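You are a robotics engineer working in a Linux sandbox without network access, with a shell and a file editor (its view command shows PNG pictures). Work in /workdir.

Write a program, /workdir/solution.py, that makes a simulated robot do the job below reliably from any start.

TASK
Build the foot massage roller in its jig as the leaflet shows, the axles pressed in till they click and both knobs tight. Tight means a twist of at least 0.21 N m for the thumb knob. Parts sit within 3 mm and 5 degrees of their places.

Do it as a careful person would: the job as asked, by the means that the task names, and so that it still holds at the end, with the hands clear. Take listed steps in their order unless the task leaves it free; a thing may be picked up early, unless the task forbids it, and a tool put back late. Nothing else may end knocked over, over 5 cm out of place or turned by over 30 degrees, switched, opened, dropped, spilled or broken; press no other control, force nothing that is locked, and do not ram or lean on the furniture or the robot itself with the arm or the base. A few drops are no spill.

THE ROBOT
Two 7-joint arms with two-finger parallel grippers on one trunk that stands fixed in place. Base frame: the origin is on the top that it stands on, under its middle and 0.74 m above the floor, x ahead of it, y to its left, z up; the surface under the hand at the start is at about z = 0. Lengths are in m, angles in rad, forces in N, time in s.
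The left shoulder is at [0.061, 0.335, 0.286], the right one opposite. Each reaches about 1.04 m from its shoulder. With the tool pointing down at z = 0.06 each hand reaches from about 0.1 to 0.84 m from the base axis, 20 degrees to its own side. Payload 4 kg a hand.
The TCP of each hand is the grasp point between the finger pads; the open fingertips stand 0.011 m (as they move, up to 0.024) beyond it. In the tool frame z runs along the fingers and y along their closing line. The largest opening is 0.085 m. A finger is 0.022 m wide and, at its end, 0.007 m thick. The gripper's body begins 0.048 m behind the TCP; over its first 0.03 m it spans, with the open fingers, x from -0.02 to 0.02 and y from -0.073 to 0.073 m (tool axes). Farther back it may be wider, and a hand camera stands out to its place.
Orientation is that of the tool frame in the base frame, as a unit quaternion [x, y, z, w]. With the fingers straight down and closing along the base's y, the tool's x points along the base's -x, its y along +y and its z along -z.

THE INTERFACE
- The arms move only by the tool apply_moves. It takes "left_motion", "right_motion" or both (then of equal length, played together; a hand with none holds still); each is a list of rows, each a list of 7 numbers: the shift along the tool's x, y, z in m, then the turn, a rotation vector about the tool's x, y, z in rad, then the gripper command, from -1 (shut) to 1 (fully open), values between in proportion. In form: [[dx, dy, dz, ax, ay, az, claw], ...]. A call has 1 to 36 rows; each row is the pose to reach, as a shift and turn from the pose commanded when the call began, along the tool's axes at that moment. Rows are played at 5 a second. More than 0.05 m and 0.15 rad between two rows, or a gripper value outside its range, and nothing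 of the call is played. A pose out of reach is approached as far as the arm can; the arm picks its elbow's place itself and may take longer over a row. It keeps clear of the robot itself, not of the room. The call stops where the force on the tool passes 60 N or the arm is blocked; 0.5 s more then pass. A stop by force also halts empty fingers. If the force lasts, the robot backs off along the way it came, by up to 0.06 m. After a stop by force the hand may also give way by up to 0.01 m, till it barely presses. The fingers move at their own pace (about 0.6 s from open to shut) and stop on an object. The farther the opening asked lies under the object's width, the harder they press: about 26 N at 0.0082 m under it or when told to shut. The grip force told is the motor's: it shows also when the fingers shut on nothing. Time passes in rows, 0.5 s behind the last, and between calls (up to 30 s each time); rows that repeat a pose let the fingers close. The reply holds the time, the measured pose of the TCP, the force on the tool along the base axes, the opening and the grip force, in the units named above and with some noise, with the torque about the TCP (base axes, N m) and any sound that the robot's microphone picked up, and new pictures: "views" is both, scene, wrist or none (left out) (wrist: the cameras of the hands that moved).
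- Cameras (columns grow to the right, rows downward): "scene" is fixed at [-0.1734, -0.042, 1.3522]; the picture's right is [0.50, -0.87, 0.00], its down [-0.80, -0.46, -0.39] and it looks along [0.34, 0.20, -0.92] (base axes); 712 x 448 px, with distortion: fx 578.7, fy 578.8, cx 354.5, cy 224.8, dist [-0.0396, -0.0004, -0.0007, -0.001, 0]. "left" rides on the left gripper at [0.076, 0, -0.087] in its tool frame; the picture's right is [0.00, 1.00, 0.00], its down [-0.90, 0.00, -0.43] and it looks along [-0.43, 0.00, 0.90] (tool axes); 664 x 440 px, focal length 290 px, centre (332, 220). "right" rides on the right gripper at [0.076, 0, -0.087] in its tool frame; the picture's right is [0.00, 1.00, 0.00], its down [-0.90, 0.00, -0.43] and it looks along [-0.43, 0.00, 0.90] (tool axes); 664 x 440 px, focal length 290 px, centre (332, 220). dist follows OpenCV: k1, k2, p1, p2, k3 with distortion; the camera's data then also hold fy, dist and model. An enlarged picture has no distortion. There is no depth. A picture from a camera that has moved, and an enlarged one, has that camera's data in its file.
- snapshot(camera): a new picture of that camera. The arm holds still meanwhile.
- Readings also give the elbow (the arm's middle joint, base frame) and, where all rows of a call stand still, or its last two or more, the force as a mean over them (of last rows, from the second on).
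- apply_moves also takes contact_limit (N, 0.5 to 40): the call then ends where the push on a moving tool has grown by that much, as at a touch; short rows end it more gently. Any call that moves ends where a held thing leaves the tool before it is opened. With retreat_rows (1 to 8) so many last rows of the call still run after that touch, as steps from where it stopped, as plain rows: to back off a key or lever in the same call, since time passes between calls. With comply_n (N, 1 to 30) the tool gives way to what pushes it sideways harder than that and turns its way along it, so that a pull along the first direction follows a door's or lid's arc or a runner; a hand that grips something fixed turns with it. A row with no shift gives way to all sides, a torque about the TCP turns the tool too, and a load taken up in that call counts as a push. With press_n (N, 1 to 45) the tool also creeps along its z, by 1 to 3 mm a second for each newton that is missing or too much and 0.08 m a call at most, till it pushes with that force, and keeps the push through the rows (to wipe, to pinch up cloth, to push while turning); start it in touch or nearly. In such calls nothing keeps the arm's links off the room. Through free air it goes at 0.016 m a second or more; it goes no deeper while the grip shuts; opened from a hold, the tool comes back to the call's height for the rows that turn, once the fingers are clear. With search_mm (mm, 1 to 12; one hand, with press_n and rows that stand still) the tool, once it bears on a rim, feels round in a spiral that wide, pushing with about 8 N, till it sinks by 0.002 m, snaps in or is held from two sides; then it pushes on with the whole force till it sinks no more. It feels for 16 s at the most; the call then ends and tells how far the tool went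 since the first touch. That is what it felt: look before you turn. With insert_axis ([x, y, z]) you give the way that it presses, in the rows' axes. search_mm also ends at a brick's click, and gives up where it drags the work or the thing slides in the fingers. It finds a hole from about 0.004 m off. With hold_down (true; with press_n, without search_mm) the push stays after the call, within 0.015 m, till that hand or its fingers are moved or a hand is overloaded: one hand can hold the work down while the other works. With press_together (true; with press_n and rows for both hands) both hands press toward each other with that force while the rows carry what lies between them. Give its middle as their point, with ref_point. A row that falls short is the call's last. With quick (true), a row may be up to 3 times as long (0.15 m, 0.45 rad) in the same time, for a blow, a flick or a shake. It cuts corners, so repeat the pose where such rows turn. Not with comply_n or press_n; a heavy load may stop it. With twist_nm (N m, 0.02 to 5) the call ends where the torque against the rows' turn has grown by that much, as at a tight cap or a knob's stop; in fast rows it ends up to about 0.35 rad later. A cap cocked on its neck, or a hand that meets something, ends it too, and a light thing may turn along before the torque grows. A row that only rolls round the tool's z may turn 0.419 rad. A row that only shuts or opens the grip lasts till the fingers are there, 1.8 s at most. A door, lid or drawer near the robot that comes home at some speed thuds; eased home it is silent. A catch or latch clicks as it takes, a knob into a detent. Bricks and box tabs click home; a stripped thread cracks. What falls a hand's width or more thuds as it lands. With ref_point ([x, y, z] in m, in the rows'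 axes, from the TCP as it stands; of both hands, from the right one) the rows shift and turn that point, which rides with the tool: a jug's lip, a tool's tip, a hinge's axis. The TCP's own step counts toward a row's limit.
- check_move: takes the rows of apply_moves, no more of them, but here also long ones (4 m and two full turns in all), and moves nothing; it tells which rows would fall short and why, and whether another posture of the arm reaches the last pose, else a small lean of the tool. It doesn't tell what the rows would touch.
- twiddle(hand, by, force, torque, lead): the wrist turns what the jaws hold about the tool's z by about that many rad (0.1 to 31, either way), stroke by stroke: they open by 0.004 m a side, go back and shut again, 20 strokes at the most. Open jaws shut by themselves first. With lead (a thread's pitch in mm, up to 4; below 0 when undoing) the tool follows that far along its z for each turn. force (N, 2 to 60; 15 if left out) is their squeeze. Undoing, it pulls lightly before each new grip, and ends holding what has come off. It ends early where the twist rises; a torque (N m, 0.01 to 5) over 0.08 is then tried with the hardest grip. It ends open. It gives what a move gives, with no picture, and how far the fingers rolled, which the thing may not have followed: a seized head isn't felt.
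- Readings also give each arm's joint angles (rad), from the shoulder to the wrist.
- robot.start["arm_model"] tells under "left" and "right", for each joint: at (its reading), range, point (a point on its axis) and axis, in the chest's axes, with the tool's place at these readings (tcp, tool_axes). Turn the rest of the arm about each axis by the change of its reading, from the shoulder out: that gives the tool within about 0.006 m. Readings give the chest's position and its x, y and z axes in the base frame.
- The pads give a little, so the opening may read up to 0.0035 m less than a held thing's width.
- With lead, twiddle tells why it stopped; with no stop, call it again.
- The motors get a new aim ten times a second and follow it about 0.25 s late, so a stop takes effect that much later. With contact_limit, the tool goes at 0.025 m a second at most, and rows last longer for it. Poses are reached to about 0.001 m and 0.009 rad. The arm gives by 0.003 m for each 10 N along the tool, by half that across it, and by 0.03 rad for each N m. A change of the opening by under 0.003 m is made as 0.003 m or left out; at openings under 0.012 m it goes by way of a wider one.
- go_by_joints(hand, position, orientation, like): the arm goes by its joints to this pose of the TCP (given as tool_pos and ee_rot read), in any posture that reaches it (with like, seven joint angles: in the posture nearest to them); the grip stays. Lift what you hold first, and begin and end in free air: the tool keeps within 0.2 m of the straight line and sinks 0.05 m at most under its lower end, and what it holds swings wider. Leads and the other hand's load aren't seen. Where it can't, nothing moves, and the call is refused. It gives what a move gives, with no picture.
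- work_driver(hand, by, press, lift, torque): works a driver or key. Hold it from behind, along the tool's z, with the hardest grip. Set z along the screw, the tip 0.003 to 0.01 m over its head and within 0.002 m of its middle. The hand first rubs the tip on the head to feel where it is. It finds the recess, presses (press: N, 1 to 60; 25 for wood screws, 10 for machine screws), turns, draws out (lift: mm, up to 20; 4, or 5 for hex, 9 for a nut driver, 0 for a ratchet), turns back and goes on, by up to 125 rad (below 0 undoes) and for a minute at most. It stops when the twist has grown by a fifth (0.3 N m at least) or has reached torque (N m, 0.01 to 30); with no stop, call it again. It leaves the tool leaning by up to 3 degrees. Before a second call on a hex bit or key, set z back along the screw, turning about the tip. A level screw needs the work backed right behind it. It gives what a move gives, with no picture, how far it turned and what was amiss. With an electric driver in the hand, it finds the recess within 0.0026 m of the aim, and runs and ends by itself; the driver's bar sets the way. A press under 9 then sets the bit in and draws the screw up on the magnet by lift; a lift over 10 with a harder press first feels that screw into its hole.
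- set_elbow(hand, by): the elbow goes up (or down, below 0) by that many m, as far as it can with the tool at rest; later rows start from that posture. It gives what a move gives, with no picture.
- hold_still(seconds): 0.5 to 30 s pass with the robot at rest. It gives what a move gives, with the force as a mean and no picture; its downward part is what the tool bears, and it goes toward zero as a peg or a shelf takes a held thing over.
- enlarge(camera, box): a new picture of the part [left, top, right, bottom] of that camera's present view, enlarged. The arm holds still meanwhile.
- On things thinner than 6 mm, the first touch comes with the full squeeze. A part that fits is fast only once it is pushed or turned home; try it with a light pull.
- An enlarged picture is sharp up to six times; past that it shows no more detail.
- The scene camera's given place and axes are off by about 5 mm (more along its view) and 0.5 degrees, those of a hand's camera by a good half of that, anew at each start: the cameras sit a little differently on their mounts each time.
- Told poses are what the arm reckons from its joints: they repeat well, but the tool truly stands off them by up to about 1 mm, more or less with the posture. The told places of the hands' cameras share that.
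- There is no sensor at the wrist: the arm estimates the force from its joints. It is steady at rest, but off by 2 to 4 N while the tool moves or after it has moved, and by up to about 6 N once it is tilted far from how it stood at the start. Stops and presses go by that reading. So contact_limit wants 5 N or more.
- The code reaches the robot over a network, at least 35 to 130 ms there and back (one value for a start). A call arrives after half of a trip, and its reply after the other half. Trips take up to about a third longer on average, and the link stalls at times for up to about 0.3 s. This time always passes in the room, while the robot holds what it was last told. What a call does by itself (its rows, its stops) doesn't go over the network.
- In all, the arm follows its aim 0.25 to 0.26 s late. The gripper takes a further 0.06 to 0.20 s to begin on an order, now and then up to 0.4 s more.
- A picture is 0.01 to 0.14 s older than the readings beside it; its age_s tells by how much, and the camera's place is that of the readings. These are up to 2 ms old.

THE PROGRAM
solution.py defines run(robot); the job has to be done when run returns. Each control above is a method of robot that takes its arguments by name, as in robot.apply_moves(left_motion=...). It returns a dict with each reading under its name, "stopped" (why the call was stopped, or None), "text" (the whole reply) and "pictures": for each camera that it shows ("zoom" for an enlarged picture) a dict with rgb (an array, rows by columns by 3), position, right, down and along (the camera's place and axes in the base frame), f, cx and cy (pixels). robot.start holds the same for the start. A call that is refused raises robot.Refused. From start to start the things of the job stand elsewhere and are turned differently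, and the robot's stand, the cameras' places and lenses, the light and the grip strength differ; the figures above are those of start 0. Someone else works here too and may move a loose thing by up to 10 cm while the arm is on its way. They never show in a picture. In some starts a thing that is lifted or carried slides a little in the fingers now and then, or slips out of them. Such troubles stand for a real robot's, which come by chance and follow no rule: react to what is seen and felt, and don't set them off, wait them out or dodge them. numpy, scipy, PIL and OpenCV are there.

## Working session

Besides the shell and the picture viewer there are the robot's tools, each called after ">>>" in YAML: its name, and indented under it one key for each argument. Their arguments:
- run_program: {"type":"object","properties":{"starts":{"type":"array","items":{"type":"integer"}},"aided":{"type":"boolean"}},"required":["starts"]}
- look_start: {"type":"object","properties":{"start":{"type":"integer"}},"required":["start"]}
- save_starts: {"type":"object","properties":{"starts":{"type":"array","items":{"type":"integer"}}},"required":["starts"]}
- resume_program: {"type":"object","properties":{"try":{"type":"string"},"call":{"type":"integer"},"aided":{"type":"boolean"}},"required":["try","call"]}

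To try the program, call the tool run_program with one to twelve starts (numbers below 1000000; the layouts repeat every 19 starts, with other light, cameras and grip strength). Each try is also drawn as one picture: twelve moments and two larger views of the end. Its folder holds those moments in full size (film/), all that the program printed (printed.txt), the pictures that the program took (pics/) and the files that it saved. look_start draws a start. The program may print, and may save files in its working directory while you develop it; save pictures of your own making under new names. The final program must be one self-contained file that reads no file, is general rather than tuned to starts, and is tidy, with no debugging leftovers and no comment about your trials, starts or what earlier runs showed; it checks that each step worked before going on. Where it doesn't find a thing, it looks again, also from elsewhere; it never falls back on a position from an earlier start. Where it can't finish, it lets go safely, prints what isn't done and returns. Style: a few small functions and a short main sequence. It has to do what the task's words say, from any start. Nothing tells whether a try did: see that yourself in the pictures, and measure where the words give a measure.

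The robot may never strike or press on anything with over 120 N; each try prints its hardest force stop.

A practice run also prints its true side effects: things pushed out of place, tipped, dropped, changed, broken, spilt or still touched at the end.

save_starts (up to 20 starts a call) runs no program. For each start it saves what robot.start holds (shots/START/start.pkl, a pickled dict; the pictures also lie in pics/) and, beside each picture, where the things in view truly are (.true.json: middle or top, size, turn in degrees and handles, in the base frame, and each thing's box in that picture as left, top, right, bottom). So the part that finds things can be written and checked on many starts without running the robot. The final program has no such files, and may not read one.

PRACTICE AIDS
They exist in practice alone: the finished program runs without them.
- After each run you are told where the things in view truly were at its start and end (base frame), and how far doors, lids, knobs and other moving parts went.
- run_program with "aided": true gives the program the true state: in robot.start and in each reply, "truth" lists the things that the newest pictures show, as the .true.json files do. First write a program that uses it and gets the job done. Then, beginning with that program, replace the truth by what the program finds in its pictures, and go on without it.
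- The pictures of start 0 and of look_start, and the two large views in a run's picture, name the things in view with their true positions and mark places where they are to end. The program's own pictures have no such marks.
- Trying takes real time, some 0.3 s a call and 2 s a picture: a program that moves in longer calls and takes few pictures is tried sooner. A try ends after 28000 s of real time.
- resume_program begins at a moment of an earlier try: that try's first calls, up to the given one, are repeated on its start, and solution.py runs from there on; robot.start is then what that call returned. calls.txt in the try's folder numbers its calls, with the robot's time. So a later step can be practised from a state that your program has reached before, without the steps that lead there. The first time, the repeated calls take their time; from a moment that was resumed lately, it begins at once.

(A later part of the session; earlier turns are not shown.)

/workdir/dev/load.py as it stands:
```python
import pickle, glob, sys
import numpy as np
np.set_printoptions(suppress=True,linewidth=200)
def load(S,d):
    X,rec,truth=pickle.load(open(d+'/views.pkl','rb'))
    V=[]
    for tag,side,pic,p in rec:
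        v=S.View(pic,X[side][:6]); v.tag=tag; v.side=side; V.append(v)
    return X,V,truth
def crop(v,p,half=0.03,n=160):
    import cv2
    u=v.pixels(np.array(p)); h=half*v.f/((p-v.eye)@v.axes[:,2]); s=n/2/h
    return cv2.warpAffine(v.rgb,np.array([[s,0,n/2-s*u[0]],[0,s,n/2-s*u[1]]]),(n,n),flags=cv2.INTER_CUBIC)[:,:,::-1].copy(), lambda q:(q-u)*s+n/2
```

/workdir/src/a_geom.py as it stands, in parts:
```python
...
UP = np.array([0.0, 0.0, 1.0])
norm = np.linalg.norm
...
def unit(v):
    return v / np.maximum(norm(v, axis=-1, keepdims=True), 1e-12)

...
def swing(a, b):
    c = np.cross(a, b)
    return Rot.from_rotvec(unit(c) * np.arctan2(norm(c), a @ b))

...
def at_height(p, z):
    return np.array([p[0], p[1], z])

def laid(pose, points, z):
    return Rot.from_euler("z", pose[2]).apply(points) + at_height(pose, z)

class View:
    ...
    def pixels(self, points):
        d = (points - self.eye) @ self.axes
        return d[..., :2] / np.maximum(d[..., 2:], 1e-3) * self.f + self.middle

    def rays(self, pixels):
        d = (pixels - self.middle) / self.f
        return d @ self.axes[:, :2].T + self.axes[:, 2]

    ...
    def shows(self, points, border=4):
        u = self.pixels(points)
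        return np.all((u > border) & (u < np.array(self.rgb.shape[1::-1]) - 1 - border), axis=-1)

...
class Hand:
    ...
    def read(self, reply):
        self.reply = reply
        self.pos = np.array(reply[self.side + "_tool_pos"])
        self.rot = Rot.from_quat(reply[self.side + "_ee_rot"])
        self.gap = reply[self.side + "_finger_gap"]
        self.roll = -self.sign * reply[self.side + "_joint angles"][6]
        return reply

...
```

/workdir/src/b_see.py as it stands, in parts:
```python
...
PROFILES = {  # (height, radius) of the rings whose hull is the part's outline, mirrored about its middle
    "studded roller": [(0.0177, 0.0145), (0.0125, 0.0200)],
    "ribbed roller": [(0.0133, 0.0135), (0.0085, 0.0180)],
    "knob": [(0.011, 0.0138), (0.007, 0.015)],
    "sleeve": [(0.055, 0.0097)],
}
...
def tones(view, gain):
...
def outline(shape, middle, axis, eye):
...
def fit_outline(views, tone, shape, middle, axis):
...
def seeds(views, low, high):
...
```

View /workdir/dev/m.png

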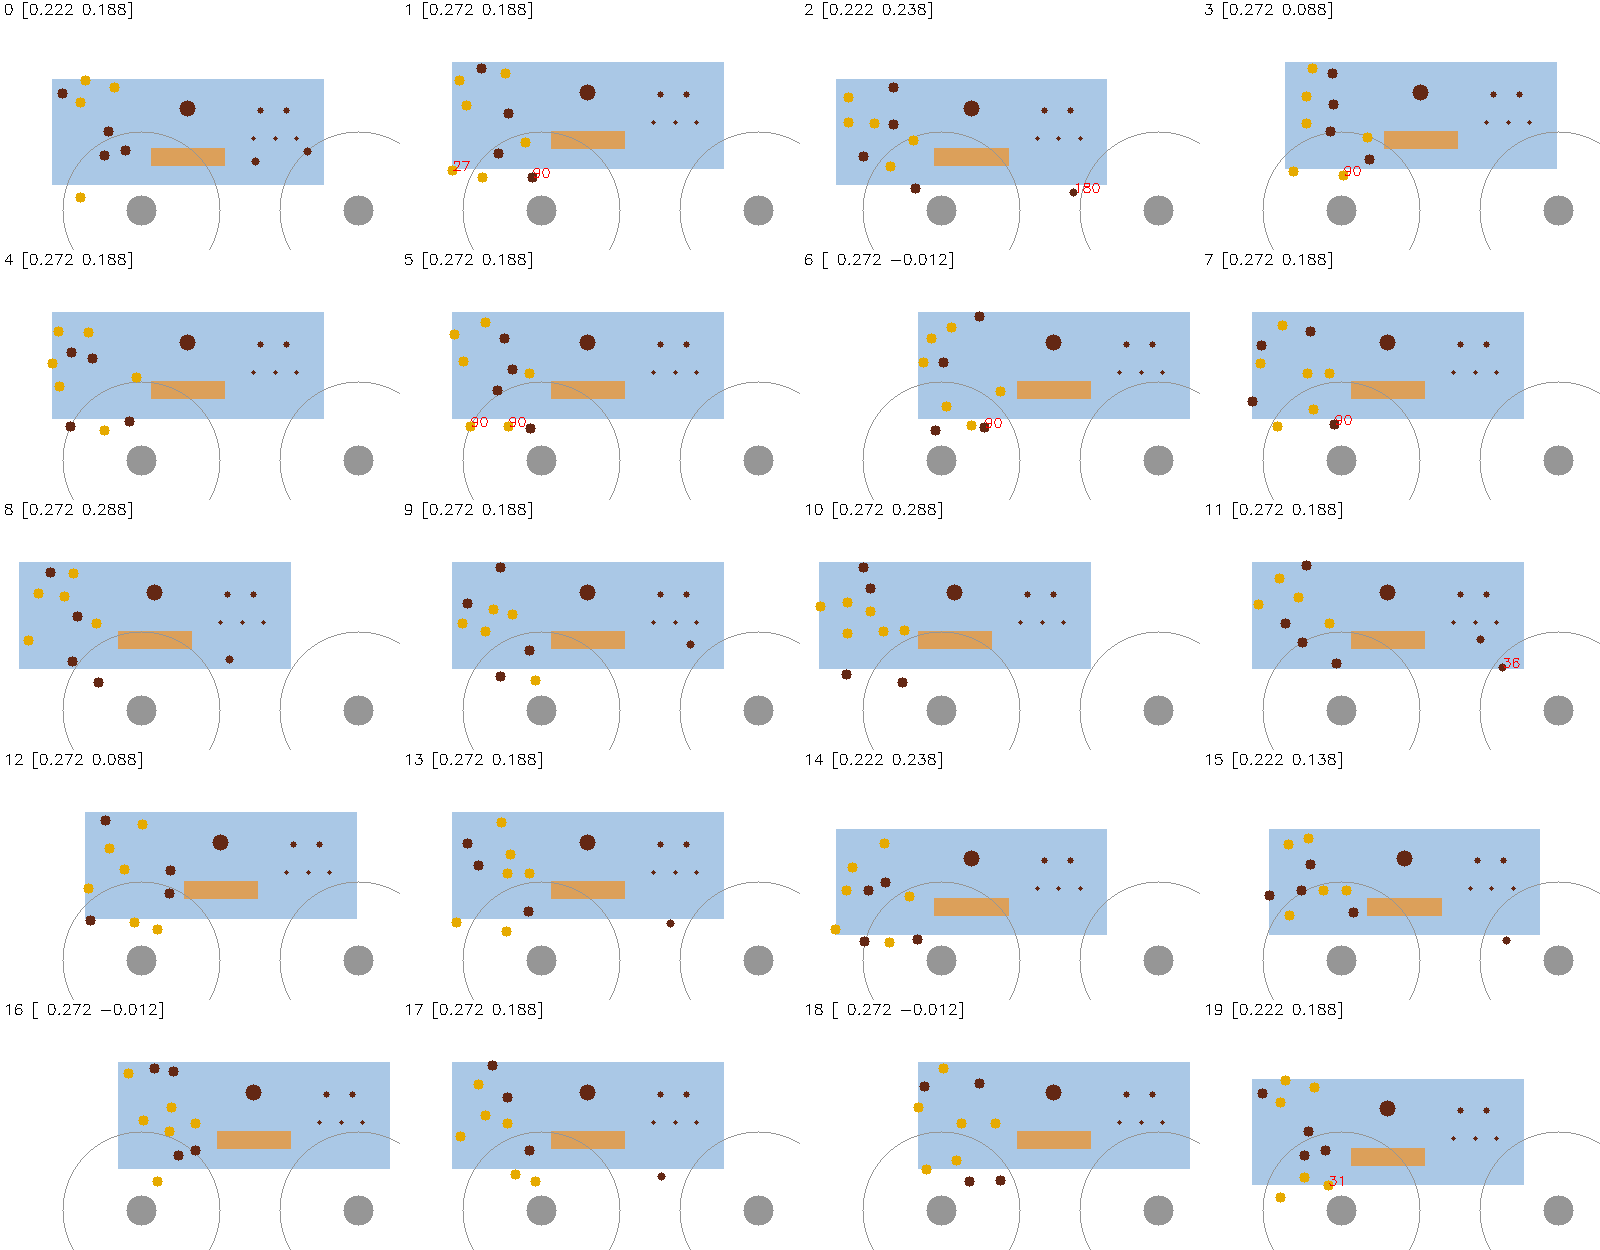

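```bash
cd /workdir && cat > dev/t6.py <<'E'
# support function of the raw masks at true poses
import sys; sys.path[:0]=['src','dev']
import b_see as S, cv2, collections
from load import *
D=collections.defaultdict(list)
for st in (0,1,6,7):
    X,V,T=load(S,f'runs/009_start{st}')
    for side in ('right','left'):
        jig=X[side][6:9]
        g=S.laid(jig,np.array([[0.08,y,0] for y in np.linspace(-0.12,0.12,30)]),0.014)
        b=np.median(np.vstack([v.rgb[tuple(v.pixels(g[v.shows(g)]).astype(int).T[::-1])] for v in V if v.tag=='cal' and v.side==side]),axis=0)
        gain=np.array([0.86,1,1.08])/b*b[1]
        Z=[v for v in V if v.side==side and v.tag=='zoom']
        for v in Z: S.tones(v,gain)
        for t in T:
            sh=[s for s in S.PROFILES if s in t['name']]
            if not sh or t['tilt'] not in (0,180): continue
            tone='pale' if 'pale' in t['name'] else 'dark'; m=np.array(t['centre'])
            for v in Z:
                o=S.outline(sh[0],m,S.UP,v.eye)
                if not v.shows(o,12).all(): continue
                n,lab=cv2.connectedComponents((v.depth[tone]>0).astype(np.uint8)); u=v.pixels(m).astype(int); k=lab[u[1],u[0]]
                if not k: continue
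                c=max(cv2.findContours((lab==k).astype(np.uint8),cv2.RETR_EXTERNAL,cv2.CHAIN_APPROX_NONE)[0],key=len)[:,0]
                R=v.rays(c.astype(float)); ray=S.unit(m-v.eye); P=R/(R@ray)[:,None]*np.linalg.norm(m-v.eye)
                e1=S.unit(np.cross(ray,S.UP)); e2=np.cross(ray,e1)
                for a in np.arange(0,np.pi,0.1):
                    nn=np.cos(a)*e1+np.sin(a)*e2
                    D[tone,sh[0]].append((np.degrees(np.arcsin(abs(nn[2]))),np.ptp(P@nn)/2*1000+0.15))
for k,d in D.items():
    d=np.array(d); print(k,len(d)//32,[(a,round(float(np.median(d[abs(d[:,0]-a)<1.5,1])),1)) for a in range(1,50,5) if (abs(d[:,0]-a)<1.5).any()])
    h,r=np.array(S.PROFILES[k[1]]).T; print('   model',[round(float((np.sin(np.radians(a))*h+np.cos(np.radians(a))*r).max()*1000),1) for a in range(1,50,5)])
E
python dev/t6.py
```

```text
('dark', 'sleeve') 24 [(1, 11.6), (6, 14.2), (11, 16.9), (16, 24.3), (21, 29.0), (26, 32.7), (31, 36.0), (36, 39.6)]
   model [10.7, 15.4, 20.0, 24.5, 28.8, 32.8, 36.6, 40.2, 43.4, 46.3]
('pale', 'studded roller') 45 [(1, 18.9), (6, 19.5), (11, 20.4), (16, 21.1), (21, 21.6), (26, 22.0), (31, 22.2), (36, 22.2)]
   model [20.2, 21.2, 22.0, 22.7, 23.2, 23.5, 23.6, 23.5, 23.3, 22.9]
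('dark', 'studded roller') 15 [(1, 18.6), (6, 19.2), (11, 20.2), (16, 20.9), (21, 21.3), (26, 21.8), (31, 22.0), (36, 22.1)]
   model [20.2, 21.2, 22.0, 22.7, 23.2, 23.5, 23.6, 23.5, 23.3, 22.9]
('dark', 'ribbed roller') 22 [(1, 18.4), (6, 18.7), (11, 19.2), (16, 19.5), (21, 19.7), (26, 19.7), (31, 19.6)]
   model [18.1, 18.8, 19.3, 19.6, 19.9, 19.9, 19.8, 19.6, 19.2, 18.9]
('pale', 'ribbed roller') 23 [(1, 18.6), (6, 18.9), (11, 19.4), (16, 19.7), (21, 19.9), (26, 19.9), (31, 19.9), (36, 19.7)]
   model [18.1, 18.8, 19.3, 19.6, 19.9, 19.9, 19.8, 19.6, 19.2, 18.9]
```

```bash
cd /workdir && sed -i 's/(0.0177, 0.0145), (0.0125, 0.0200)/(0.0177, 0.0143), (0.0132, 0.0180)/; s/^BIAS=.*/BIAS={"pale":0,"dark":0}/' src/b_see.py && cat > dev/t7.py <<'E'
import sys; sys.path[:0]=['src','dev']
import b_see as S, cv2, collections, time
from load import *
rng=np.random.default_rng(0); ims=[]
for st in (0,1,6,7):
    X,V,T=load(S,f'runs/009_start{st}')
    for side in ('right','left'):
        jig=X[side][6:9]
        g=S.laid(jig,np.array([[0.08,y,0] for y in np.linspace(-0.12,0.12,30)]),0.014)
        b=np.median(np.vstack([v.rgb[tuple(v.pixels(g[v.shows(g)]).astype(int).T[::-1])] for v in V if v.tag=='cal' and v.side==side]),axis=0)
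        gain=np.array([0.86,1,1.08])/b*b[1]
        W=[v for v in V if v.side==side and v.tag=='wide']; Z=[v for v in V if v.side==side and v.tag=='zoom']
        for v in Z+W: S.tones(v,gain)
        sg=1 if side=='left' else -1; ys=sorted([jig[1]+sg*0.125,jig[1]+sg*0.46]); done=[]
        for tone,p in S.seeds(W,[0.05,ys[0]],[jig[0]+0.25,ys[1]]):
            if abs(p[1]-jig[1])>0.43 or any(np.linalg.norm(p-q)<0.015 for q in done): continue
            done.append(p)
            vs=list({tuple(v.eye.round(2)):v for v in Z if v.shows(p,75)}.values())
            if len(vs)<2: continue
            res=[]
            for shape in S.PROFILES:
                if tone=='pale' and 'roller' not in shape: continue
                h=S.PROFILES[shape][0][0]
                res.append(min([(*S.fit_outline(vs,tone,shape,S.at_height(p,0.01+(h if a[2] else 0.012)),S.unit(np.array(a,float))),shape) for a in ([0,0,1],[1,0,0],[0,1,0],[1,1,0],[1,-1,0])],key=lambda r:r[0]))
            res.sort(key=lambda r:r[0]); c,m,a,med,shape=res[0]
            t=min(T,key=lambda t:np.linalg.norm(m-t['centre'])); e=(m-t['centre'])*1000
            print(st,len(vs),tone,shape[:5],f'{c:.2f} {res[1][0]:.2f} med {med:.1f} tilt {np.degrees(np.arccos(abs(a[2]))):.0f}',*((t['tilt'],'' if shape in t['name'] else 'WRONG',e.round(1)) if np.linalg.norm(e)<15 else ('?',m.round(3))))
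            if shape=='knob':
                for v in vs: ims.append(crop(v,m,0.025,130)[0])
ims+=[ims[0]*0]*(-len(ims)%12); cv2.imwrite('dev/m.png',np.vstack([np.hstack(ims[i:i+12]) for i in range(0,len(ims),12)]))
E
time python dev/t7.py
```

```text
0 3 pale ribbe 2.60 2.60 med -12.2 tilt 76 ? [0.276 0.004 0.01 ]
0 3 dark knob 0.80 1.87 med -0.7 tilt 2 ? [ 0.208 -0.015  0.02 ]
0 3 dark knob 1.09 2.01 med -0.8 tilt 1 ? [ 0.238 -0.174  0.02 ]
0 3 dark sleev 0.60 2.06 med -0.5 tilt 1 0  [ 0.6  1.6 -0.9]
0 3 dark sleev 1.14 2.28 med -0.5 tilt 1 0  [ 1.5  2.5 -1. ]
0 3 pale studd 0.50 0.78 med -0.1 tilt 3 0  [-0.1 -0.1  1.1]
0 2 pale ribbe 0.34 0.96 med 0.1 tilt 20 31  [-0.2  0.6  1. ]
0 3 pale studd 0.51 0.65 med -0.1 tilt 2 0  [-0.6 -0.1  0.3]
0 3 pale ribbe 0.33 0.80 med 0.2 tilt 2 0  [-1.  -0.1  1.9]
0 3 pale studd 0.50 0.65 med -0.2 tilt 4 0  [-0.7  0.3  0.5]
0 3 pale studd 0.46 0.67 med -0.1 tilt 4 0  [-0.6 -0.1  0.6]
0 3 dark ribbe 0.26 0.80 med -0.2 tilt 2 0  [-0.6  0.1  1.2]
0 3 dark ribbe 0.76 0.95 med -0.2 tilt 3 0 WRONG [-0.6  0.5  0.9]
0 3 dark ribbe 0.26 0.76 med -0.2 tilt 1 0  [-0.7  0.2  1.1]
0 3 dark ribbe 0.56 0.61 med 0.2 tilt 2 0 WRONG [-1.  -0.2  2.2]
1 3 dark knob 0.78 1.78 med -0.4 tilt 13 ? [ 0.157 -0.02   0.006]
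1 3 dark knob 0.92 1.94 med -0.7 tilt 5 ? [ 0.213 -0.165  0.02 ]
1 3 dark sleev 0.58 2.10 med -0.4 tilt 1 0  [-0.   1.7 -0.4]
1 3 dark sleev 1.07 2.19 med -0.4 tilt 1 0  [ 0.5  2.7 -0.8]
1 3 pale studd 0.49 0.73 med -0.0 tilt 2 0  [-0.4 -0.6 -0.1]
1 3 pale ribbe 0.26 0.80 med 0.1 tilt 0 0  [ 0.1 -0.2  0.2]
1 3 pale studd 0.49 0.53 med -0.1 tilt 2 0  [-0.6  0.2 -0.5]
1 3 pale ribbe 0.13 0.76 med 0.0 tilt 1 0  [-0.7  0.5  0.4]
1 3 pale studd 0.52 0.72 med -0.2 tilt 3 0  [-0.1  0.5 -0.6]
1 2 dark studd 0.96 1.22 med -0.6 tilt 83 90  [-1.8 -2.4 -1.7]
1 3 dark ribbe 0.13 0.77 med -0.1 tilt 1 0  [-0.3 -0.5  0.5]
1 3 dark ribbe 0.13 0.69 med -0.1 tilt 0 0  [-0.2  0.   0.4]
1 3 dark studd 0.52 0.67 med -0.3 tilt 2 0  [-0.4  0.5 -1. ]
6 2 pale studd 2.56 2.56 med -11.5 tilt 16 ? [ 0.329 -0.267  0.023]
6 3 dark knob 1.02 2.01 med -0.8 tilt 12 ? [ 0.164 -0.371  0.007]
6 3 dark knob 0.86 1.98 med -0.7 tilt 4 ? [ 0.283 -0.219  0.021]
6 3 dark sleev 0.56 2.07 med -0.5 tilt 1 0  [-0.3 -0.8 -0.4]
6 3 pale studd 0.68 1.04 med 0.1 tilt 3 0  [-1.2 -0.4  0.3]
6 3 pale studd 0.62 0.70 med -0.1 tilt 1 0  [-1.   0.1 -0.5]
6 3 pale ribbe 0.27 0.75 med 0.0 tilt 3 0  [-0.7  0.1  1.1]
6 2 pale ribbe 0.55 0.60 med 0.3 tilt 1 0 WRONG [-1.3  0.3  0.3]
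6 3 pale studd 0.66 0.76 med -0.1 tilt 2 0  [-0.9  0.2 -0.5]
6 3 pale ribbe 0.24 0.76 med 0.0 tilt 1 0  [-1.1  0.5  0.7]
6 2 dark ribbe 0.48 1.00 med -0.4 tilt 8 0  [-1.  -0.5  1.1]
6 3 dark ribbe 1.13 1.19 med 0.1 tilt 58 90 WRONG [-1.7 -1.2  3.9]
6 3 dark ribbe 0.25 0.78 med -0.1 tilt 1 0  [-1.2  0.2  0.4]
6 3 dark studd 0.57 0.70 med -0.3 tilt 4 0  [-1.   0.3 -0.1]
7 2 pale ribbe 2.54 2.55 med -9.3 tilt 90 ? [ 0.15  -0.088  0.012]
7 3 dark knob 0.87 1.71 med -0.5 tilt 12 ? [ 0.155 -0.018  0.007]
7 3 dark sleev 0.60 2.09 med -0.4 tilt 1 0  [-0.2  0.6 -0.7]
7 3 dark sleev 1.09 2.25 med -0.3 tilt 1 0  [ 1.1  1.7 -0.8]
7 3 pale studd 0.48 0.74 med -0.0 tilt 3 0  [-0.2  0.8  0.5]
7 3 pale studd 0.52 0.63 med -0.1 tilt 1 0  [-0.8  0.9  0.1]
7 3 pale ribbe 0.11 0.67 med -0.0 tilt 1 0  [-0.8  0.8  0.7]
7 3 pale ribbe 0.46 0.53 med 0.1 tilt 0 0 WRONG [-0.7  0.7  1.1]
7 3 pale ribbe 0.13 0.74 med 0.0 tilt 0 0  [-0.5  0.4  0.8]
7 3 pale studd 0.52 0.64 med -0.3 tilt 2 0  [-0.5  0.3 -0.4]
7 2 dark studd 1.14 1.46 med 0.1 tilt 17 90  [-0.9 -0.3  1.7]
7 3 dark ribbe 0.61 0.68 med 0.1 tilt 2 0 WRONG [-0.6  0.3  1.4]
7 3 dark ribbe 0.20 0.76 med -0.1 tilt 2 0  [-0.9  0.3  0.7]
real	0m31.697s
user	0m31.799s
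sys	0m0.412s
```

View /workdir/dev/m.png

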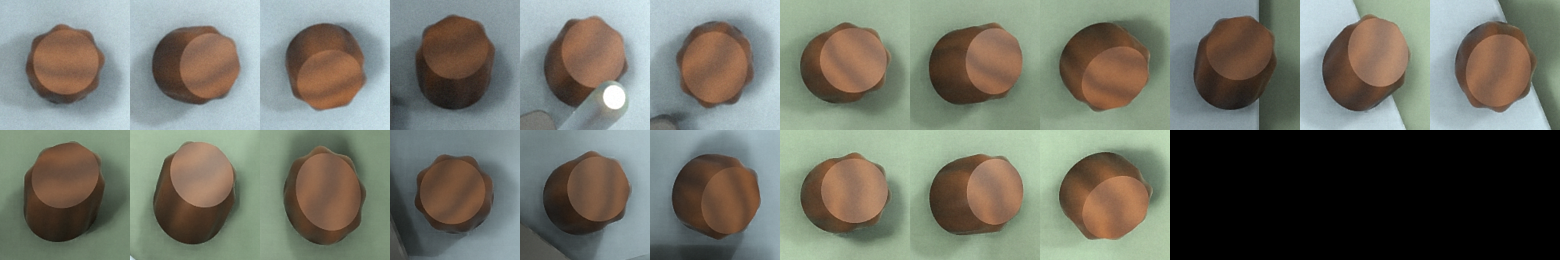

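```bash
cd /workdir && cat > dev/t8.py <<'E'
import sys; sys.path[:0]=['src','dev']
import b_see as S, cv2
from load import *
ims=[]
for st,pts in ((0,[[0.24,0.378,0.032]]),(1,[[0.158,0.355,0.017]]),(6,'lying'),(7,'lying'),(7,[[0.15,-0.088,0.011]])):
    X,V,T=load(S,f'runs/009_start{st}')
    if pts=='lying': pts=[t['centre'] for t in T if t['tilt']==90]
    p=np.array(pts[0]); side='left' if p[1]>0.1 else 'right'
    jig=X[side][6:9]
    g=S.laid(jig,np.array([[0.08,y,0] for y in np.linspace(-0.12,0.12,30)]),0.014)
    b=np.median(np.vstack([v.rgb[tuple(v.pixels(g[v.shows(g)]).astype(int).T[::-1])] for v in V if v.tag=='cal' and v.side==side]),axis=0)
    gain=np.array([0.86,1,1.08])/b*b[1]
    for v in list({tuple(v.eye.round(2)):v for v in V if v.tag=='zoom' and v.side==side and v.shows(p,75)}.values())[:2]:
        S.tones(v,gain); c,f=crop(v,p,0.032,170); rgb=v.rgb
        log=np.log(cv2.GaussianBlur(rgb.astype(np.float32),(0,0),0.8)*gain+4)
        v.rgb=np.clip(128+600*(log[...,:1]-log[...,1:2]),0,255).astype(np.uint8).repeat(3,2); r=crop(v,p,0.032,170)[0]
        v.rgb=np.dstack([v.depth['dark']>0,v.depth['pale']>0,v.ground]).astype(np.uint8)*255; m=crop(v,p,0.032,170)[0]
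        ims.append(np.vstack([c,r,m]))
cv2.imwrite('dev/m.png',np.hstack(ims))
E
python dev/t8.py
```

```text
(no output)
```

View /workdir/dev/m.png

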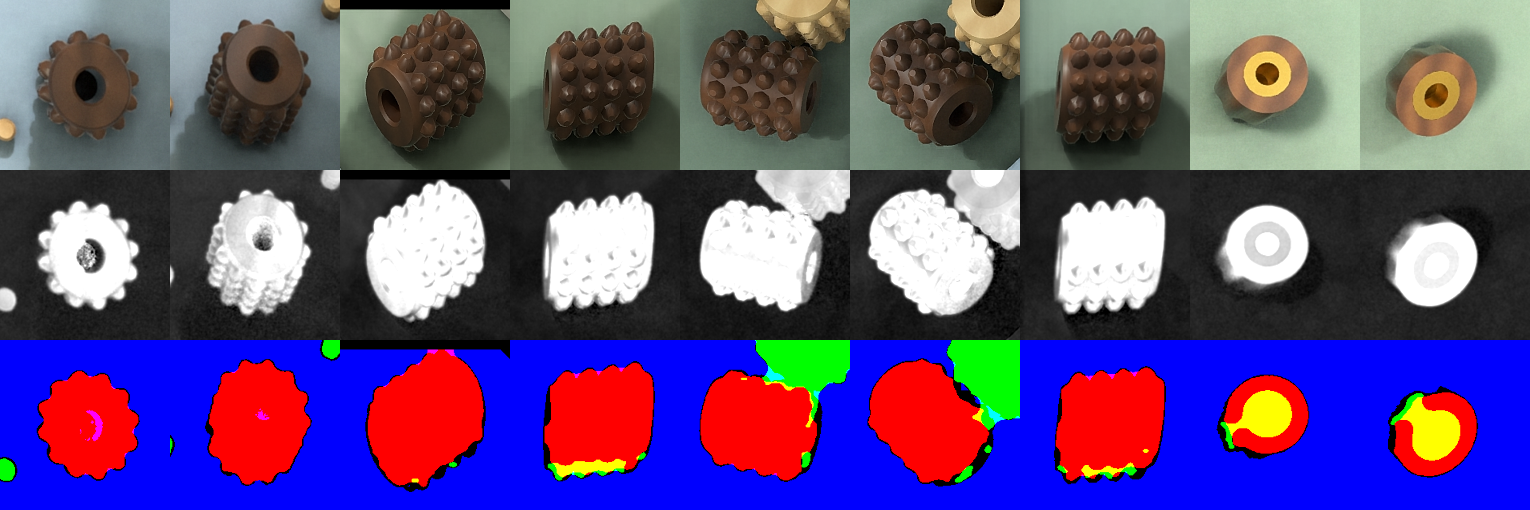

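```bash
cd /workdir && cat > src/b_see.py <<'E'
from a_geom import *
def mirrored(*rings):
    return [(s * h, r) for h, r in rings for s in (1, -1)]
PROFILES = {
    "studded roller": mirrored((0.0177, 0.0143), (0.0132, 0.0175)),
    "ribbed roller": mirrored((0.0133, 0.0135), (0.0085, 0.0180)),
    "knob": [(0.011, 0.012), (0.004, 0.0145),(-0.011,0.014)],
    "sleeve": mirrored((0.055, 0.0097)),
}
def tones(view, gain):
    scale = view.f / view.eye[2]
    log = np.log(cv2.GaussianBlur(view.rgb.astype(np.float32), (0, 0), 0.8) * gain + 4)
    red, yellow = log[..., 0] - log[..., 1], log[..., 1] - log[..., 2]
    view.pale = yellow - 1.4 * red
    view.red = red
    mask = cv2.medianBlur(((red > -0.06) & (red + yellow > 0.12)).astype(np.uint8), 3)
    _, labels, stats, _ = cv2.connectedComponentsWithStats(1 - mask)
    mask[stats[labels, cv2.CC_STAT_AREA] < (0.015 * scale) ** 2] = 1
    inside, outside = (cv2.distanceTransform(m, cv2.DIST_L2, 5) for m in (mask, 1 - mask))
    view.wood = cv2.GaussianBlur(inside - outside + 0.5 - mask, (0, 0), 1)

def sample(view, image, points):
    u = view.pixels(points)
    return ndimage.map_coordinates(image, [u[..., 1], u[..., 0]], order=1, mode="nearest")

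TURN = np.linspace(0, 2 * np.pi, 33)
def outline(shape, middle, axis, eye):
    h, r = np.array(PROFILES[shape]).T
    ray = unit(middle - eye)
    n = np.outer(np.cos(TURN), unit(np.array([-ray[2], 0, ray[0]])))
    n = n + np.outer(np.sin(TURN), np.cross(ray, n[0])) - ray * r.max() / norm(middle - eye)
    along = n @ axis
    across = n - np.outer(along, axis)
    k = np.argmax(np.outer(along, h) + np.outer(norm(across, axis=1), r), axis=1)
    corners = middle + np.outer(h[k], axis) + unit(across) * r[k, None]
    run = np.r_[0, np.cumsum(norm(np.diff(corners, axis=0), axis=1))]
    at = np.linspace(0, run[-1], 96, endpoint=False)
    return np.column_stack([np.interp(at, run, c) for c in corners.T])

def outline_misses(views, shape, m, a):
    return np.array([sample(v, v.wood, outline(shape, m, a, v.eye)) * 1000 * ((m - v.eye) @ v.axes[:, 2]) / v.f for v in views])

def fit_outline(views, shape, middle, axis):
    frame = swing(UP, axis).as_matrix()

    def pose(x):
        return middle + x[:3] / 1000, unit(frame @ [x[3] / 20, x[4] / 20, 1])

    def misses(x):
        return outline_misses(views, shape, *pose(x)).ravel()

    x = np.zeros(5)
    for scale in (8, 6, 4, 3, 2, 2, 2, 2, 2, 2):
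        r = misses(x)
        jac = np.column_stack([misses(x + d) - r for d in np.eye(5) * 0.3]) / 0.3
        w = 1 / (1 + (r / scale) ** 2) ** 2
        x -= np.linalg.solve(jac.T * w @ jac + 0.5 * np.eye(5), jac.T * w @ r)
    r = misses(x)
    return np.minimum(abs(r), 3).mean(), *pose(x), np.median(r)

def in_sight(view, point):
    d = (point - view.eye) @ view.axes
    return view.shows(point, 0.012 * view.f / view.eye[2]) & ((d[..., 1] < 0.1 * d[..., 2]) | (abs(d[..., 0]) < 0.28 * d[..., 2]) & (d[..., 1] < 0.55 * d[..., 2]))

def seeds(views, low, high):
    grid = np.stack(np.meshgrid(*(np.arange(a, b, 0.002) for a, b in zip(low, high)), 0.018, indexing="ij"), -1)[:, :, 0]
    sight = np.array([in_sight(v, grid) for v in views])
    wood = np.array([sample(v, v.wood, grid) > -1 for v in views]) & sight
    ground = np.array([sample(v, v.red, grid) < -0.08 for v in views]) & sight & ~wood
    solid = (wood.sum(0) >= np.maximum(2, 0.5 * sight.sum(0))) & ~ground.any(0)
    thick = ndimage.gaussian_filter(ndimage.distance_transform_edt(solid), 1) * 0.002
    return grid[(thick == ndimage.maximum_filter(thick, 11)) & (thick > 0.006) & (thick < 0.03)]
E
cat > dev/cases.py <<'E'
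import sys; sys.path[:0]=['src','dev']
import b_see as S, cv2, collections, time
from load import *
def cases():
  for st in (0,1,6,7):
    X,V,T=load(S,f'runs/009_start{st}')
    for side in ('right','left'):
        jig=X[side][6:9]
        g=S.laid(jig,np.array([[0.08,y,0] for y in np.linspace(-0.12,0.12,30)]),0.014)
        b=np.median(np.vstack([v.rgb[tuple(v.pixels(g[v.shows(g)]).astype(int).T[::-1])] for v in V if v.tag=='cal' and v.side==side]),axis=0)
        gain=np.array([0.86,1,1.08])/b*b[1]
        W=[v for v in V if v.side==side and v.tag=='wide']; Z=[v for v in V if v.side==side and v.tag=='zoom']
        for v in Z+W: S.tones(v,gain)
        sg=1 if side=='left' else -1; ys=sorted([jig[1]+sg*0.125,jig[1]+sg*0.46]); done=[]
        for p in S.seeds(W,[0.05,ys[0]],[jig[0]+0.25,ys[1]]):
            if abs(p[1]-jig[1])>0.43 or any(np.linalg.norm(p-q)<0.015 for q in done): continue
            done.append(p)
            vs=list({tuple(v.eye.round(2)):v for v in Z if v.shows(p,75)}.values())
            if len(vs)<2: continue
            t=min(T,key=lambda t:np.linalg.norm((p-t['centre'])[:2]))
            yield st,p,vs,(t if np.linalg.norm((p-t['centre'])[:2])<0.012 else None),jig
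E
cat > dev/t9.py <<'E'
from cases import *
from scipy.optimize import least_squares
C=list(cases())
kn=[(0,.208,-.015),(0,.238,-.174),(1,.157,-.02),(1,.213,-.165),(6,.164,-.371),(6,.283,-.219),(7,.155,-.018),(7,.15,-.088)]
for shape,x0,mk in (('studded roller',[17.7,14.3,13.2,17.5],lambda x:S.mirrored(x[:2],x[2:4])),('ribbed roller',[13.3,13.5,8.5,18],lambda x:S.mirrored(x[:2],x[2:4])),('knob',[7,12,2,14.5,-11,14],lambda x:[x[:2],x[2:4],x[4:6]]),('sleeve',[55,9.7],lambda x:S.mirrored(x[:2]))):
    L=[]
    for st,p,vs,t,jig in C:
        if shape=='knob':
            for k in kn:
                if k[0]==st and np.linalg.norm(p[:2]-k[1:])<0.012: L.append((vs,np.array([*k[1:],0.011+0.014*(k[1]>jig[0]-0.085)]),S.UP*(-1 if k==kn[-1] else 1)))
        elif t and shape in t['name'] and t['tilt']==0: L.append((vs,np.array(t['centre']),S.UP))
    n=len(x0)
    def f(x):
        S.PROFILES[shape]=mk(x/1000)
        return np.concatenate([S.ndimage.gaussian_filter1d(S.outline_misses(vs,shape,m+np.r_[x[n+2*i:n+2*i+2],0]/1000,a).clip(-2,2),3,mode='wrap').ravel() for i,(vs,m,a) in enumerate(L)]+[(x[:n]-x0)*0.5])
    r=least_squares(f,np.r_[x0,np.full(2*len(L),0.1)],loss='cauchy',f_scale=0.5,max_nfev=25)
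    print(shape,len(L),r.x[:n].round(1),np.abs(r.fun).mean().round(2))
E
time python dev/t9.py
```

```text
studded roller 20 [14.4 16.8  9.4 18.2] 0.26
ribbed roller 14 [13.3 13.5  8.4 18.1] 0.26
knob 8 [  7.3  13.4   2.   14.4 -11.5  14.2] 0.45
sleeve 6 [55.2  9.2] 0.58
real	0m28.107s
user	0m33.356s
sys	0m1.408s
```

```bash
cd /workdir && python - <<'E'
s=open('src/b_see.py').read()
s=s.replace('mirrored((0.0177, 0.0143), (0.0132, 0.0175))','mirrored((0.0177, 0.0138), (0.0144, 0.0168), (0.0094, 0.0182))').replace('[(0.011, 0.012), (0.004, 0.0145),(-0.011,0.014)]','[(0.0073, 0.0134), (0.002, 0.0144), (-0.0113, 0.0142)]').replace('0.055, 0.0097','0.055, 0.0093')
open('src/b_see.py','w').write(s)
E
cat > dev/t7.py <<'E'
from cases import *
for st,p,vs,t,jig in cases():
    res=[]
    for shape in S.PROFILES:
        h=S.PROFILES[shape][0][0]
        rr=sorted([(*S.fit_outline(vs,shape,S.at_height(p,0.01+(h if a[2] else 0.012)),S.unit(np.array(a,float))),shape) for a in ([0,0,1],[1,0,0],[0,1,0],[1,1,0],[1,-1,0],[0,0,-1])],key=lambda r:r[0])
        alt=[r[0] for r in rr if abs(r[2]@rr[0][2])<0.95]+[9]
        res.append((*rr[0],alt[0]))
    res.sort(key=lambda r:r[0]); c,m,a,med,shape,alt=res[0]
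    r=S.outline_misses(vs,shape,m,a); rough=np.median(abs(r-S.ndimage.gaussian_filter1d(r,2,mode='wrap')))
    pale=np.median([S.sample(v,v.pale,m+0.7*(S.outline(shape,m,a,v.eye)-m)) for v in vs])
    print(st,len(vs),f'{pale:5.2f}',shape[:5],f'{c:.2f} {res[1][0]:.2f} alt {alt:.2f} rough {rough:.2f} tilt {np.degrees(np.arccos(abs(a[2]))):.0f}',*((t['tilt'],t['name'][:4],'' if shape in t['name'] else 'WRONG',((m-t['centre'])*1000).round(1)) if t else ('?',m.round(3),a.round(1))))
E
time python dev/t7.py | sort -k4,4 -s
```

```text
0 3 -0.15 knob 0.42 1.89 alt 1.17 rough 0.10 tilt 4 ? [ 0.209 -0.015  0.025] [0.1 0.  1. ]
0 3 -0.14 knob 0.69 2.01 alt 1.21 rough 0.14 tilt 2 ? [ 0.238 -0.174  0.024] [0. 0. 1.]
1 3 -0.15 knob 0.29 1.68 alt 0.70 rough 0.08 tilt 3 ? [ 0.157 -0.02   0.01 ] [-0.  0.  1.]
1 3 -0.16 knob 0.45 1.86 alt 1.07 rough 0.11 tilt 3 ? [ 0.213 -0.166  0.025] [0.1 0.  1. ]
6 3 -0.15 knob 0.30 1.77 alt 0.69 rough 0.06 tilt 2 ? [ 0.165 -0.371  0.011] [-0. -0.  1.]
6 3 -0.15 knob 0.48 1.98 alt 1.19 rough 0.11 tilt 2 ? [ 0.283 -0.22   0.026] [0. 0. 1.]
7 2 -0.18 knob 0.53 1.69 alt 0.82 rough 0.06 tilt 3 ? [ 0.156 -0.09   0.019] [0. 0. 1.]
7 3 -0.13 knob 0.29 1.70 alt 0.70 rough 0.08 tilt 4 ? [ 0.156 -0.018  0.011] [-0.   0.1  1. ]
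0 2  0.17 ribbe 0.38 0.72 alt 0.60 rough 0.08 tilt 18 31 pale  [-0.1  0.7  1.2]
0 3 -0.08 ribbe 0.25 0.56 alt 0.86 rough 0.04 tilt 2 0 dark  [-0.6  0.2  1.3]
0 3 -0.09 ribbe 0.78 0.86 alt 1.23 rough 0.35 tilt 3 0 dark WRONG [-0.5  0.6  0.9]
0 3 -0.07 ribbe 0.28 0.63 alt 0.86 rough 0.04 tilt 1 0 dark  [-0.7  0.3  1.1]
0 3  0.16 ribbe 0.37 0.50 alt 0.54 rough 0.04 tilt 3 0 pale  [-1.1 -0.1  2.1]
1 3 -0.11 ribbe 0.13 0.49 alt 0.96 rough 0.03 tilt 1 0 dark  [-0.3 -0.4  0.5]
1 3  0.14 ribbe 0.27 0.43 alt 1.00 rough 0.03 tilt 2 0 pale  [ 0.  -0.2  0.3]
1 3 -0.12 ribbe 0.13 0.49 alt 0.79 rough 0.03 tilt 1 0 dark  [-0.1  0.1  0.4]
1 3  0.15 ribbe 0.21 0.54 alt 0.41 rough 0.03 tilt 1 0 pale  [-0.8  0.5  0.6]
6 2 -0.10 ribbe 0.15 0.56 alt 0.43 rough 0.04 tilt 0 0 dark  [-0.9 -0.2  1.2]
6 3  0.15 ribbe 0.29 0.46 alt 0.55 rough 0.04 tilt 4 0 pale  [-0.8  0.1  1.1]
6 3 -0.11 ribbe 0.23 0.54 alt 0.87 rough 0.04 tilt 1 0 dark  [-1.1  0.2  0.4]
6 3  0.17 ribbe 0.28 0.55 alt 0.51 rough 0.03 tilt 1 0 pale  [-1.2  0.5  0.8]
7 3  0.12 ribbe 0.18 0.43 alt 0.50 rough 0.03 tilt 1 0 pale  [-0.9  0.8  0.9]
7 3  0.17 ribbe 0.21 0.39 alt 0.42 rough 0.03 tilt 1 0 pale  [-0.5  0.3  1. ]
7 3 -0.14 ribbe 0.23 0.63 alt 0.52 rough 0.03 tilt 2 0 dark  [-0.9  0.3  0.6]
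0 3  0.15 sleev 1.99 2.42 alt 2.53 rough 0.12 tilt 8 0 roll WRONG [ -2.2   3.3 -26.4]
0 3 -0.16 sleev 0.53 1.98 alt 2.39 rough 0.04 tilt 1 0 spac  [ 0.5  1.7 -0.2]
1 3 -0.16 sleev 0.52 1.92 alt 2.40 rough 0.04 tilt 1 0 spac  [0.1 1.9 0.1]
1 3 -0.14 sleev 1.08 1.97 alt 2.29 rough 0.07 tilt 0 0 spac  [ 0.2  2.5 -0. ]
6 2  0.50 sleev 1.68 2.26 alt 2.72 rough 0.07 tilt 13 0 roll WRONG [  6.1  -2.1 -22.3]
6 3 -0.13 sleev 0.50 1.92 alt 2.39 rough 0.04 tilt 1 0 spac  [-0.2 -0.8  0.2]
7 3 -0.15 sleev 0.58 1.94 alt 2.41 rough 0.04 tilt 1 0 spac  [-0.1  0.7  0.1]
7 3 -0.14 sleev 1.16 2.06 alt 2.36 rough 0.05 tilt 0 0 spac  [0.5 1.2 0.3]
0 3  0.18 studd 0.50 0.87 alt 1.12 rough 0.31 tilt 1 0 pale  [-0.  -0.1  1.6]
0 3  0.17 studd 0.54 0.72 alt 1.22 rough 0.33 tilt 2 0 pale  [-0.5  0.   0.9]
0 3 -0.10 studd 0.58 0.60 alt 1.39 rough 0.35 tilt 1 0 dark  [-0.7  0.   0.6]
0 3  0.15 studd 0.48 0.77 alt 1.13 rough 0.30 tilt 1 0 pale  [-0.9  0.3  1.1]
0 3  0.14 studd 0.47 0.78 alt 1.24 rough 0.28 tilt 1 0 pale  [-0.8 -0.   0.8]
1 3  0.14 studd 0.50 0.83 alt 1.17 rough 0.31 tilt 1 0 pale  [-0.2 -0.6  0.6]
1 2 -0.13 studd 0.34 1.34 alt 0.95 rough 0.13 tilt 90 90 dark  [-0.4 -0.6  0.2]
1 3  0.14 studd 0.47 0.64 alt 1.29 rough 0.31 tilt 1 0 pale  [-0.6  0.1 -0. ]
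1 3  0.14 studd 0.46 0.77 alt 1.21 rough 0.30 tilt 1 0 pale  [-0.1  0.5 -0.4]
1 3 -0.14 studd 0.49 0.71 alt 1.36 rough 0.32 tilt 2 0 dark  [-0.3  0.6 -0.2]
6 3 -0.12 studd 0.67 1.46 alt 1.31 rough 0.14 tilt 90 90 dark  [-1.1 -0.5  0.6]
6 3  0.15 studd 0.79 1.10 alt 1.30 rough 0.35 tilt 1 0 pale  [-1.  -0.1  0.5]
6 3  0.15 studd 0.54 0.67 alt 1.19 rough 0.37 tilt 2 0 pale  [-1.   0.1  0.2]
6 2  0.17 studd 0.56 0.60 alt 1.38 rough 0.32 tilt 3 0 pale  [-1.2  0.3  0.2]
6 3  0.16 studd 0.63 0.80 alt 1.34 rough 0.29 tilt 1 0 pale  [-1.   0.3 -0.3]
6 3 -0.12 studd 0.52 0.66 alt 1.17 rough 0.30 tilt 2 0 dark  [-0.6  0.5  0.3]
7 3  0.15 studd 0.51 0.84 alt 1.17 rough 0.31 tilt 1 0 pale  [-0.1  0.6  1.1]
7 2 -0.14 studd 0.66 1.20 alt 1.15 rough 0.18 tilt 89 90 dark  [-1.   0.8  0.6]
7 3  0.14 studd 0.51 0.71 alt 1.30 rough 0.34 tilt 1 0 pale  [-0.7  1.   0.6]
7 3  0.16 studd 0.49 0.59 alt 1.34 rough 0.32 tilt 1 0 pale  [-0.7  0.8  0.3]
7 3 -0.13 studd 0.53 0.56 alt 1.24 rough 0.33 tilt 1 0 dark  [-0.5  0.4  0.1]
7 3  0.13 studd 0.47 0.73 alt 1.28 rough 0.30 tilt 1 0 pale  [-0.6  0.3  0.2]
real	0m50.133s
user	0m50.034s
sys	0m0.448s
```

```bash
cd /workdir && cat > dev/t8.py <<'E'
import sys; sys.path[:0]=['src','dev']
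import b_see as S, cv2
from load import *
ims=[]
for st in (0,1,6,7):
    X,V,T=load(S,f'runs/009_start{st}')
    p=np.array([t['centre'] for t in T if 'axle' in t['name']][st%3]); p[2]=0.033; side='right'
    jig=X[side][6:9]
    g=S.laid(jig,np.array([[0.08,y,0] for y in np.linspace(-0.12,0.12,30)]),0.014)
    b=np.median(np.vstack([v.rgb[tuple(v.pixels(g[v.shows(g)]).astype(int).T[::-1])] for v in V if v.tag=='cal' and v.side==side]),axis=0)
    gain=np.array([0.86,1,1.08])/b*b[1]
    for v in list({tuple(v.eye.round(2)):v for v in V if v.tag=='zoom' and v.side==side and v.shows(p,55)}.values())[:2]+[v for v in V if v.tag=='wide'][st%3:][:1]:
        S.tones(v,gain); c,f=crop(v,p,0.022,140); rgb=v.rgb
        v.rgb=np.clip(128+300*v.pale[...,None],0,255).astype(np.uint8).repeat(3,2); r=crop(v,p,0.022,140)[0]
        v.rgb=np.dstack([v.wood>0]*3).astype(np.uint8)*255; m=crop(v,p,0.022,140)[0]
        ims.append(np.vstack([c,r,m]))
cv2.imwrite('dev/m.png',np.hstack(ims))
E
python dev/t8.py; cp dev/m.png dev/m1.png; ls runs; ls runs/007_start9/pics | grep png | tr '\n' ' '
```

```text
002_start1
003_start0
004_start2
005_start9
006_start16
007_start9
008_start9
009_start0
009_start1
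009_start6
009_start7
000_left.png 000_right.png 000_scene.png 002_right.png 002_scene.png 018_right.png 035_right.png 045_right.png 051_right.png 060_right.png 067_right.png 076_right.png 080_right.png 
```

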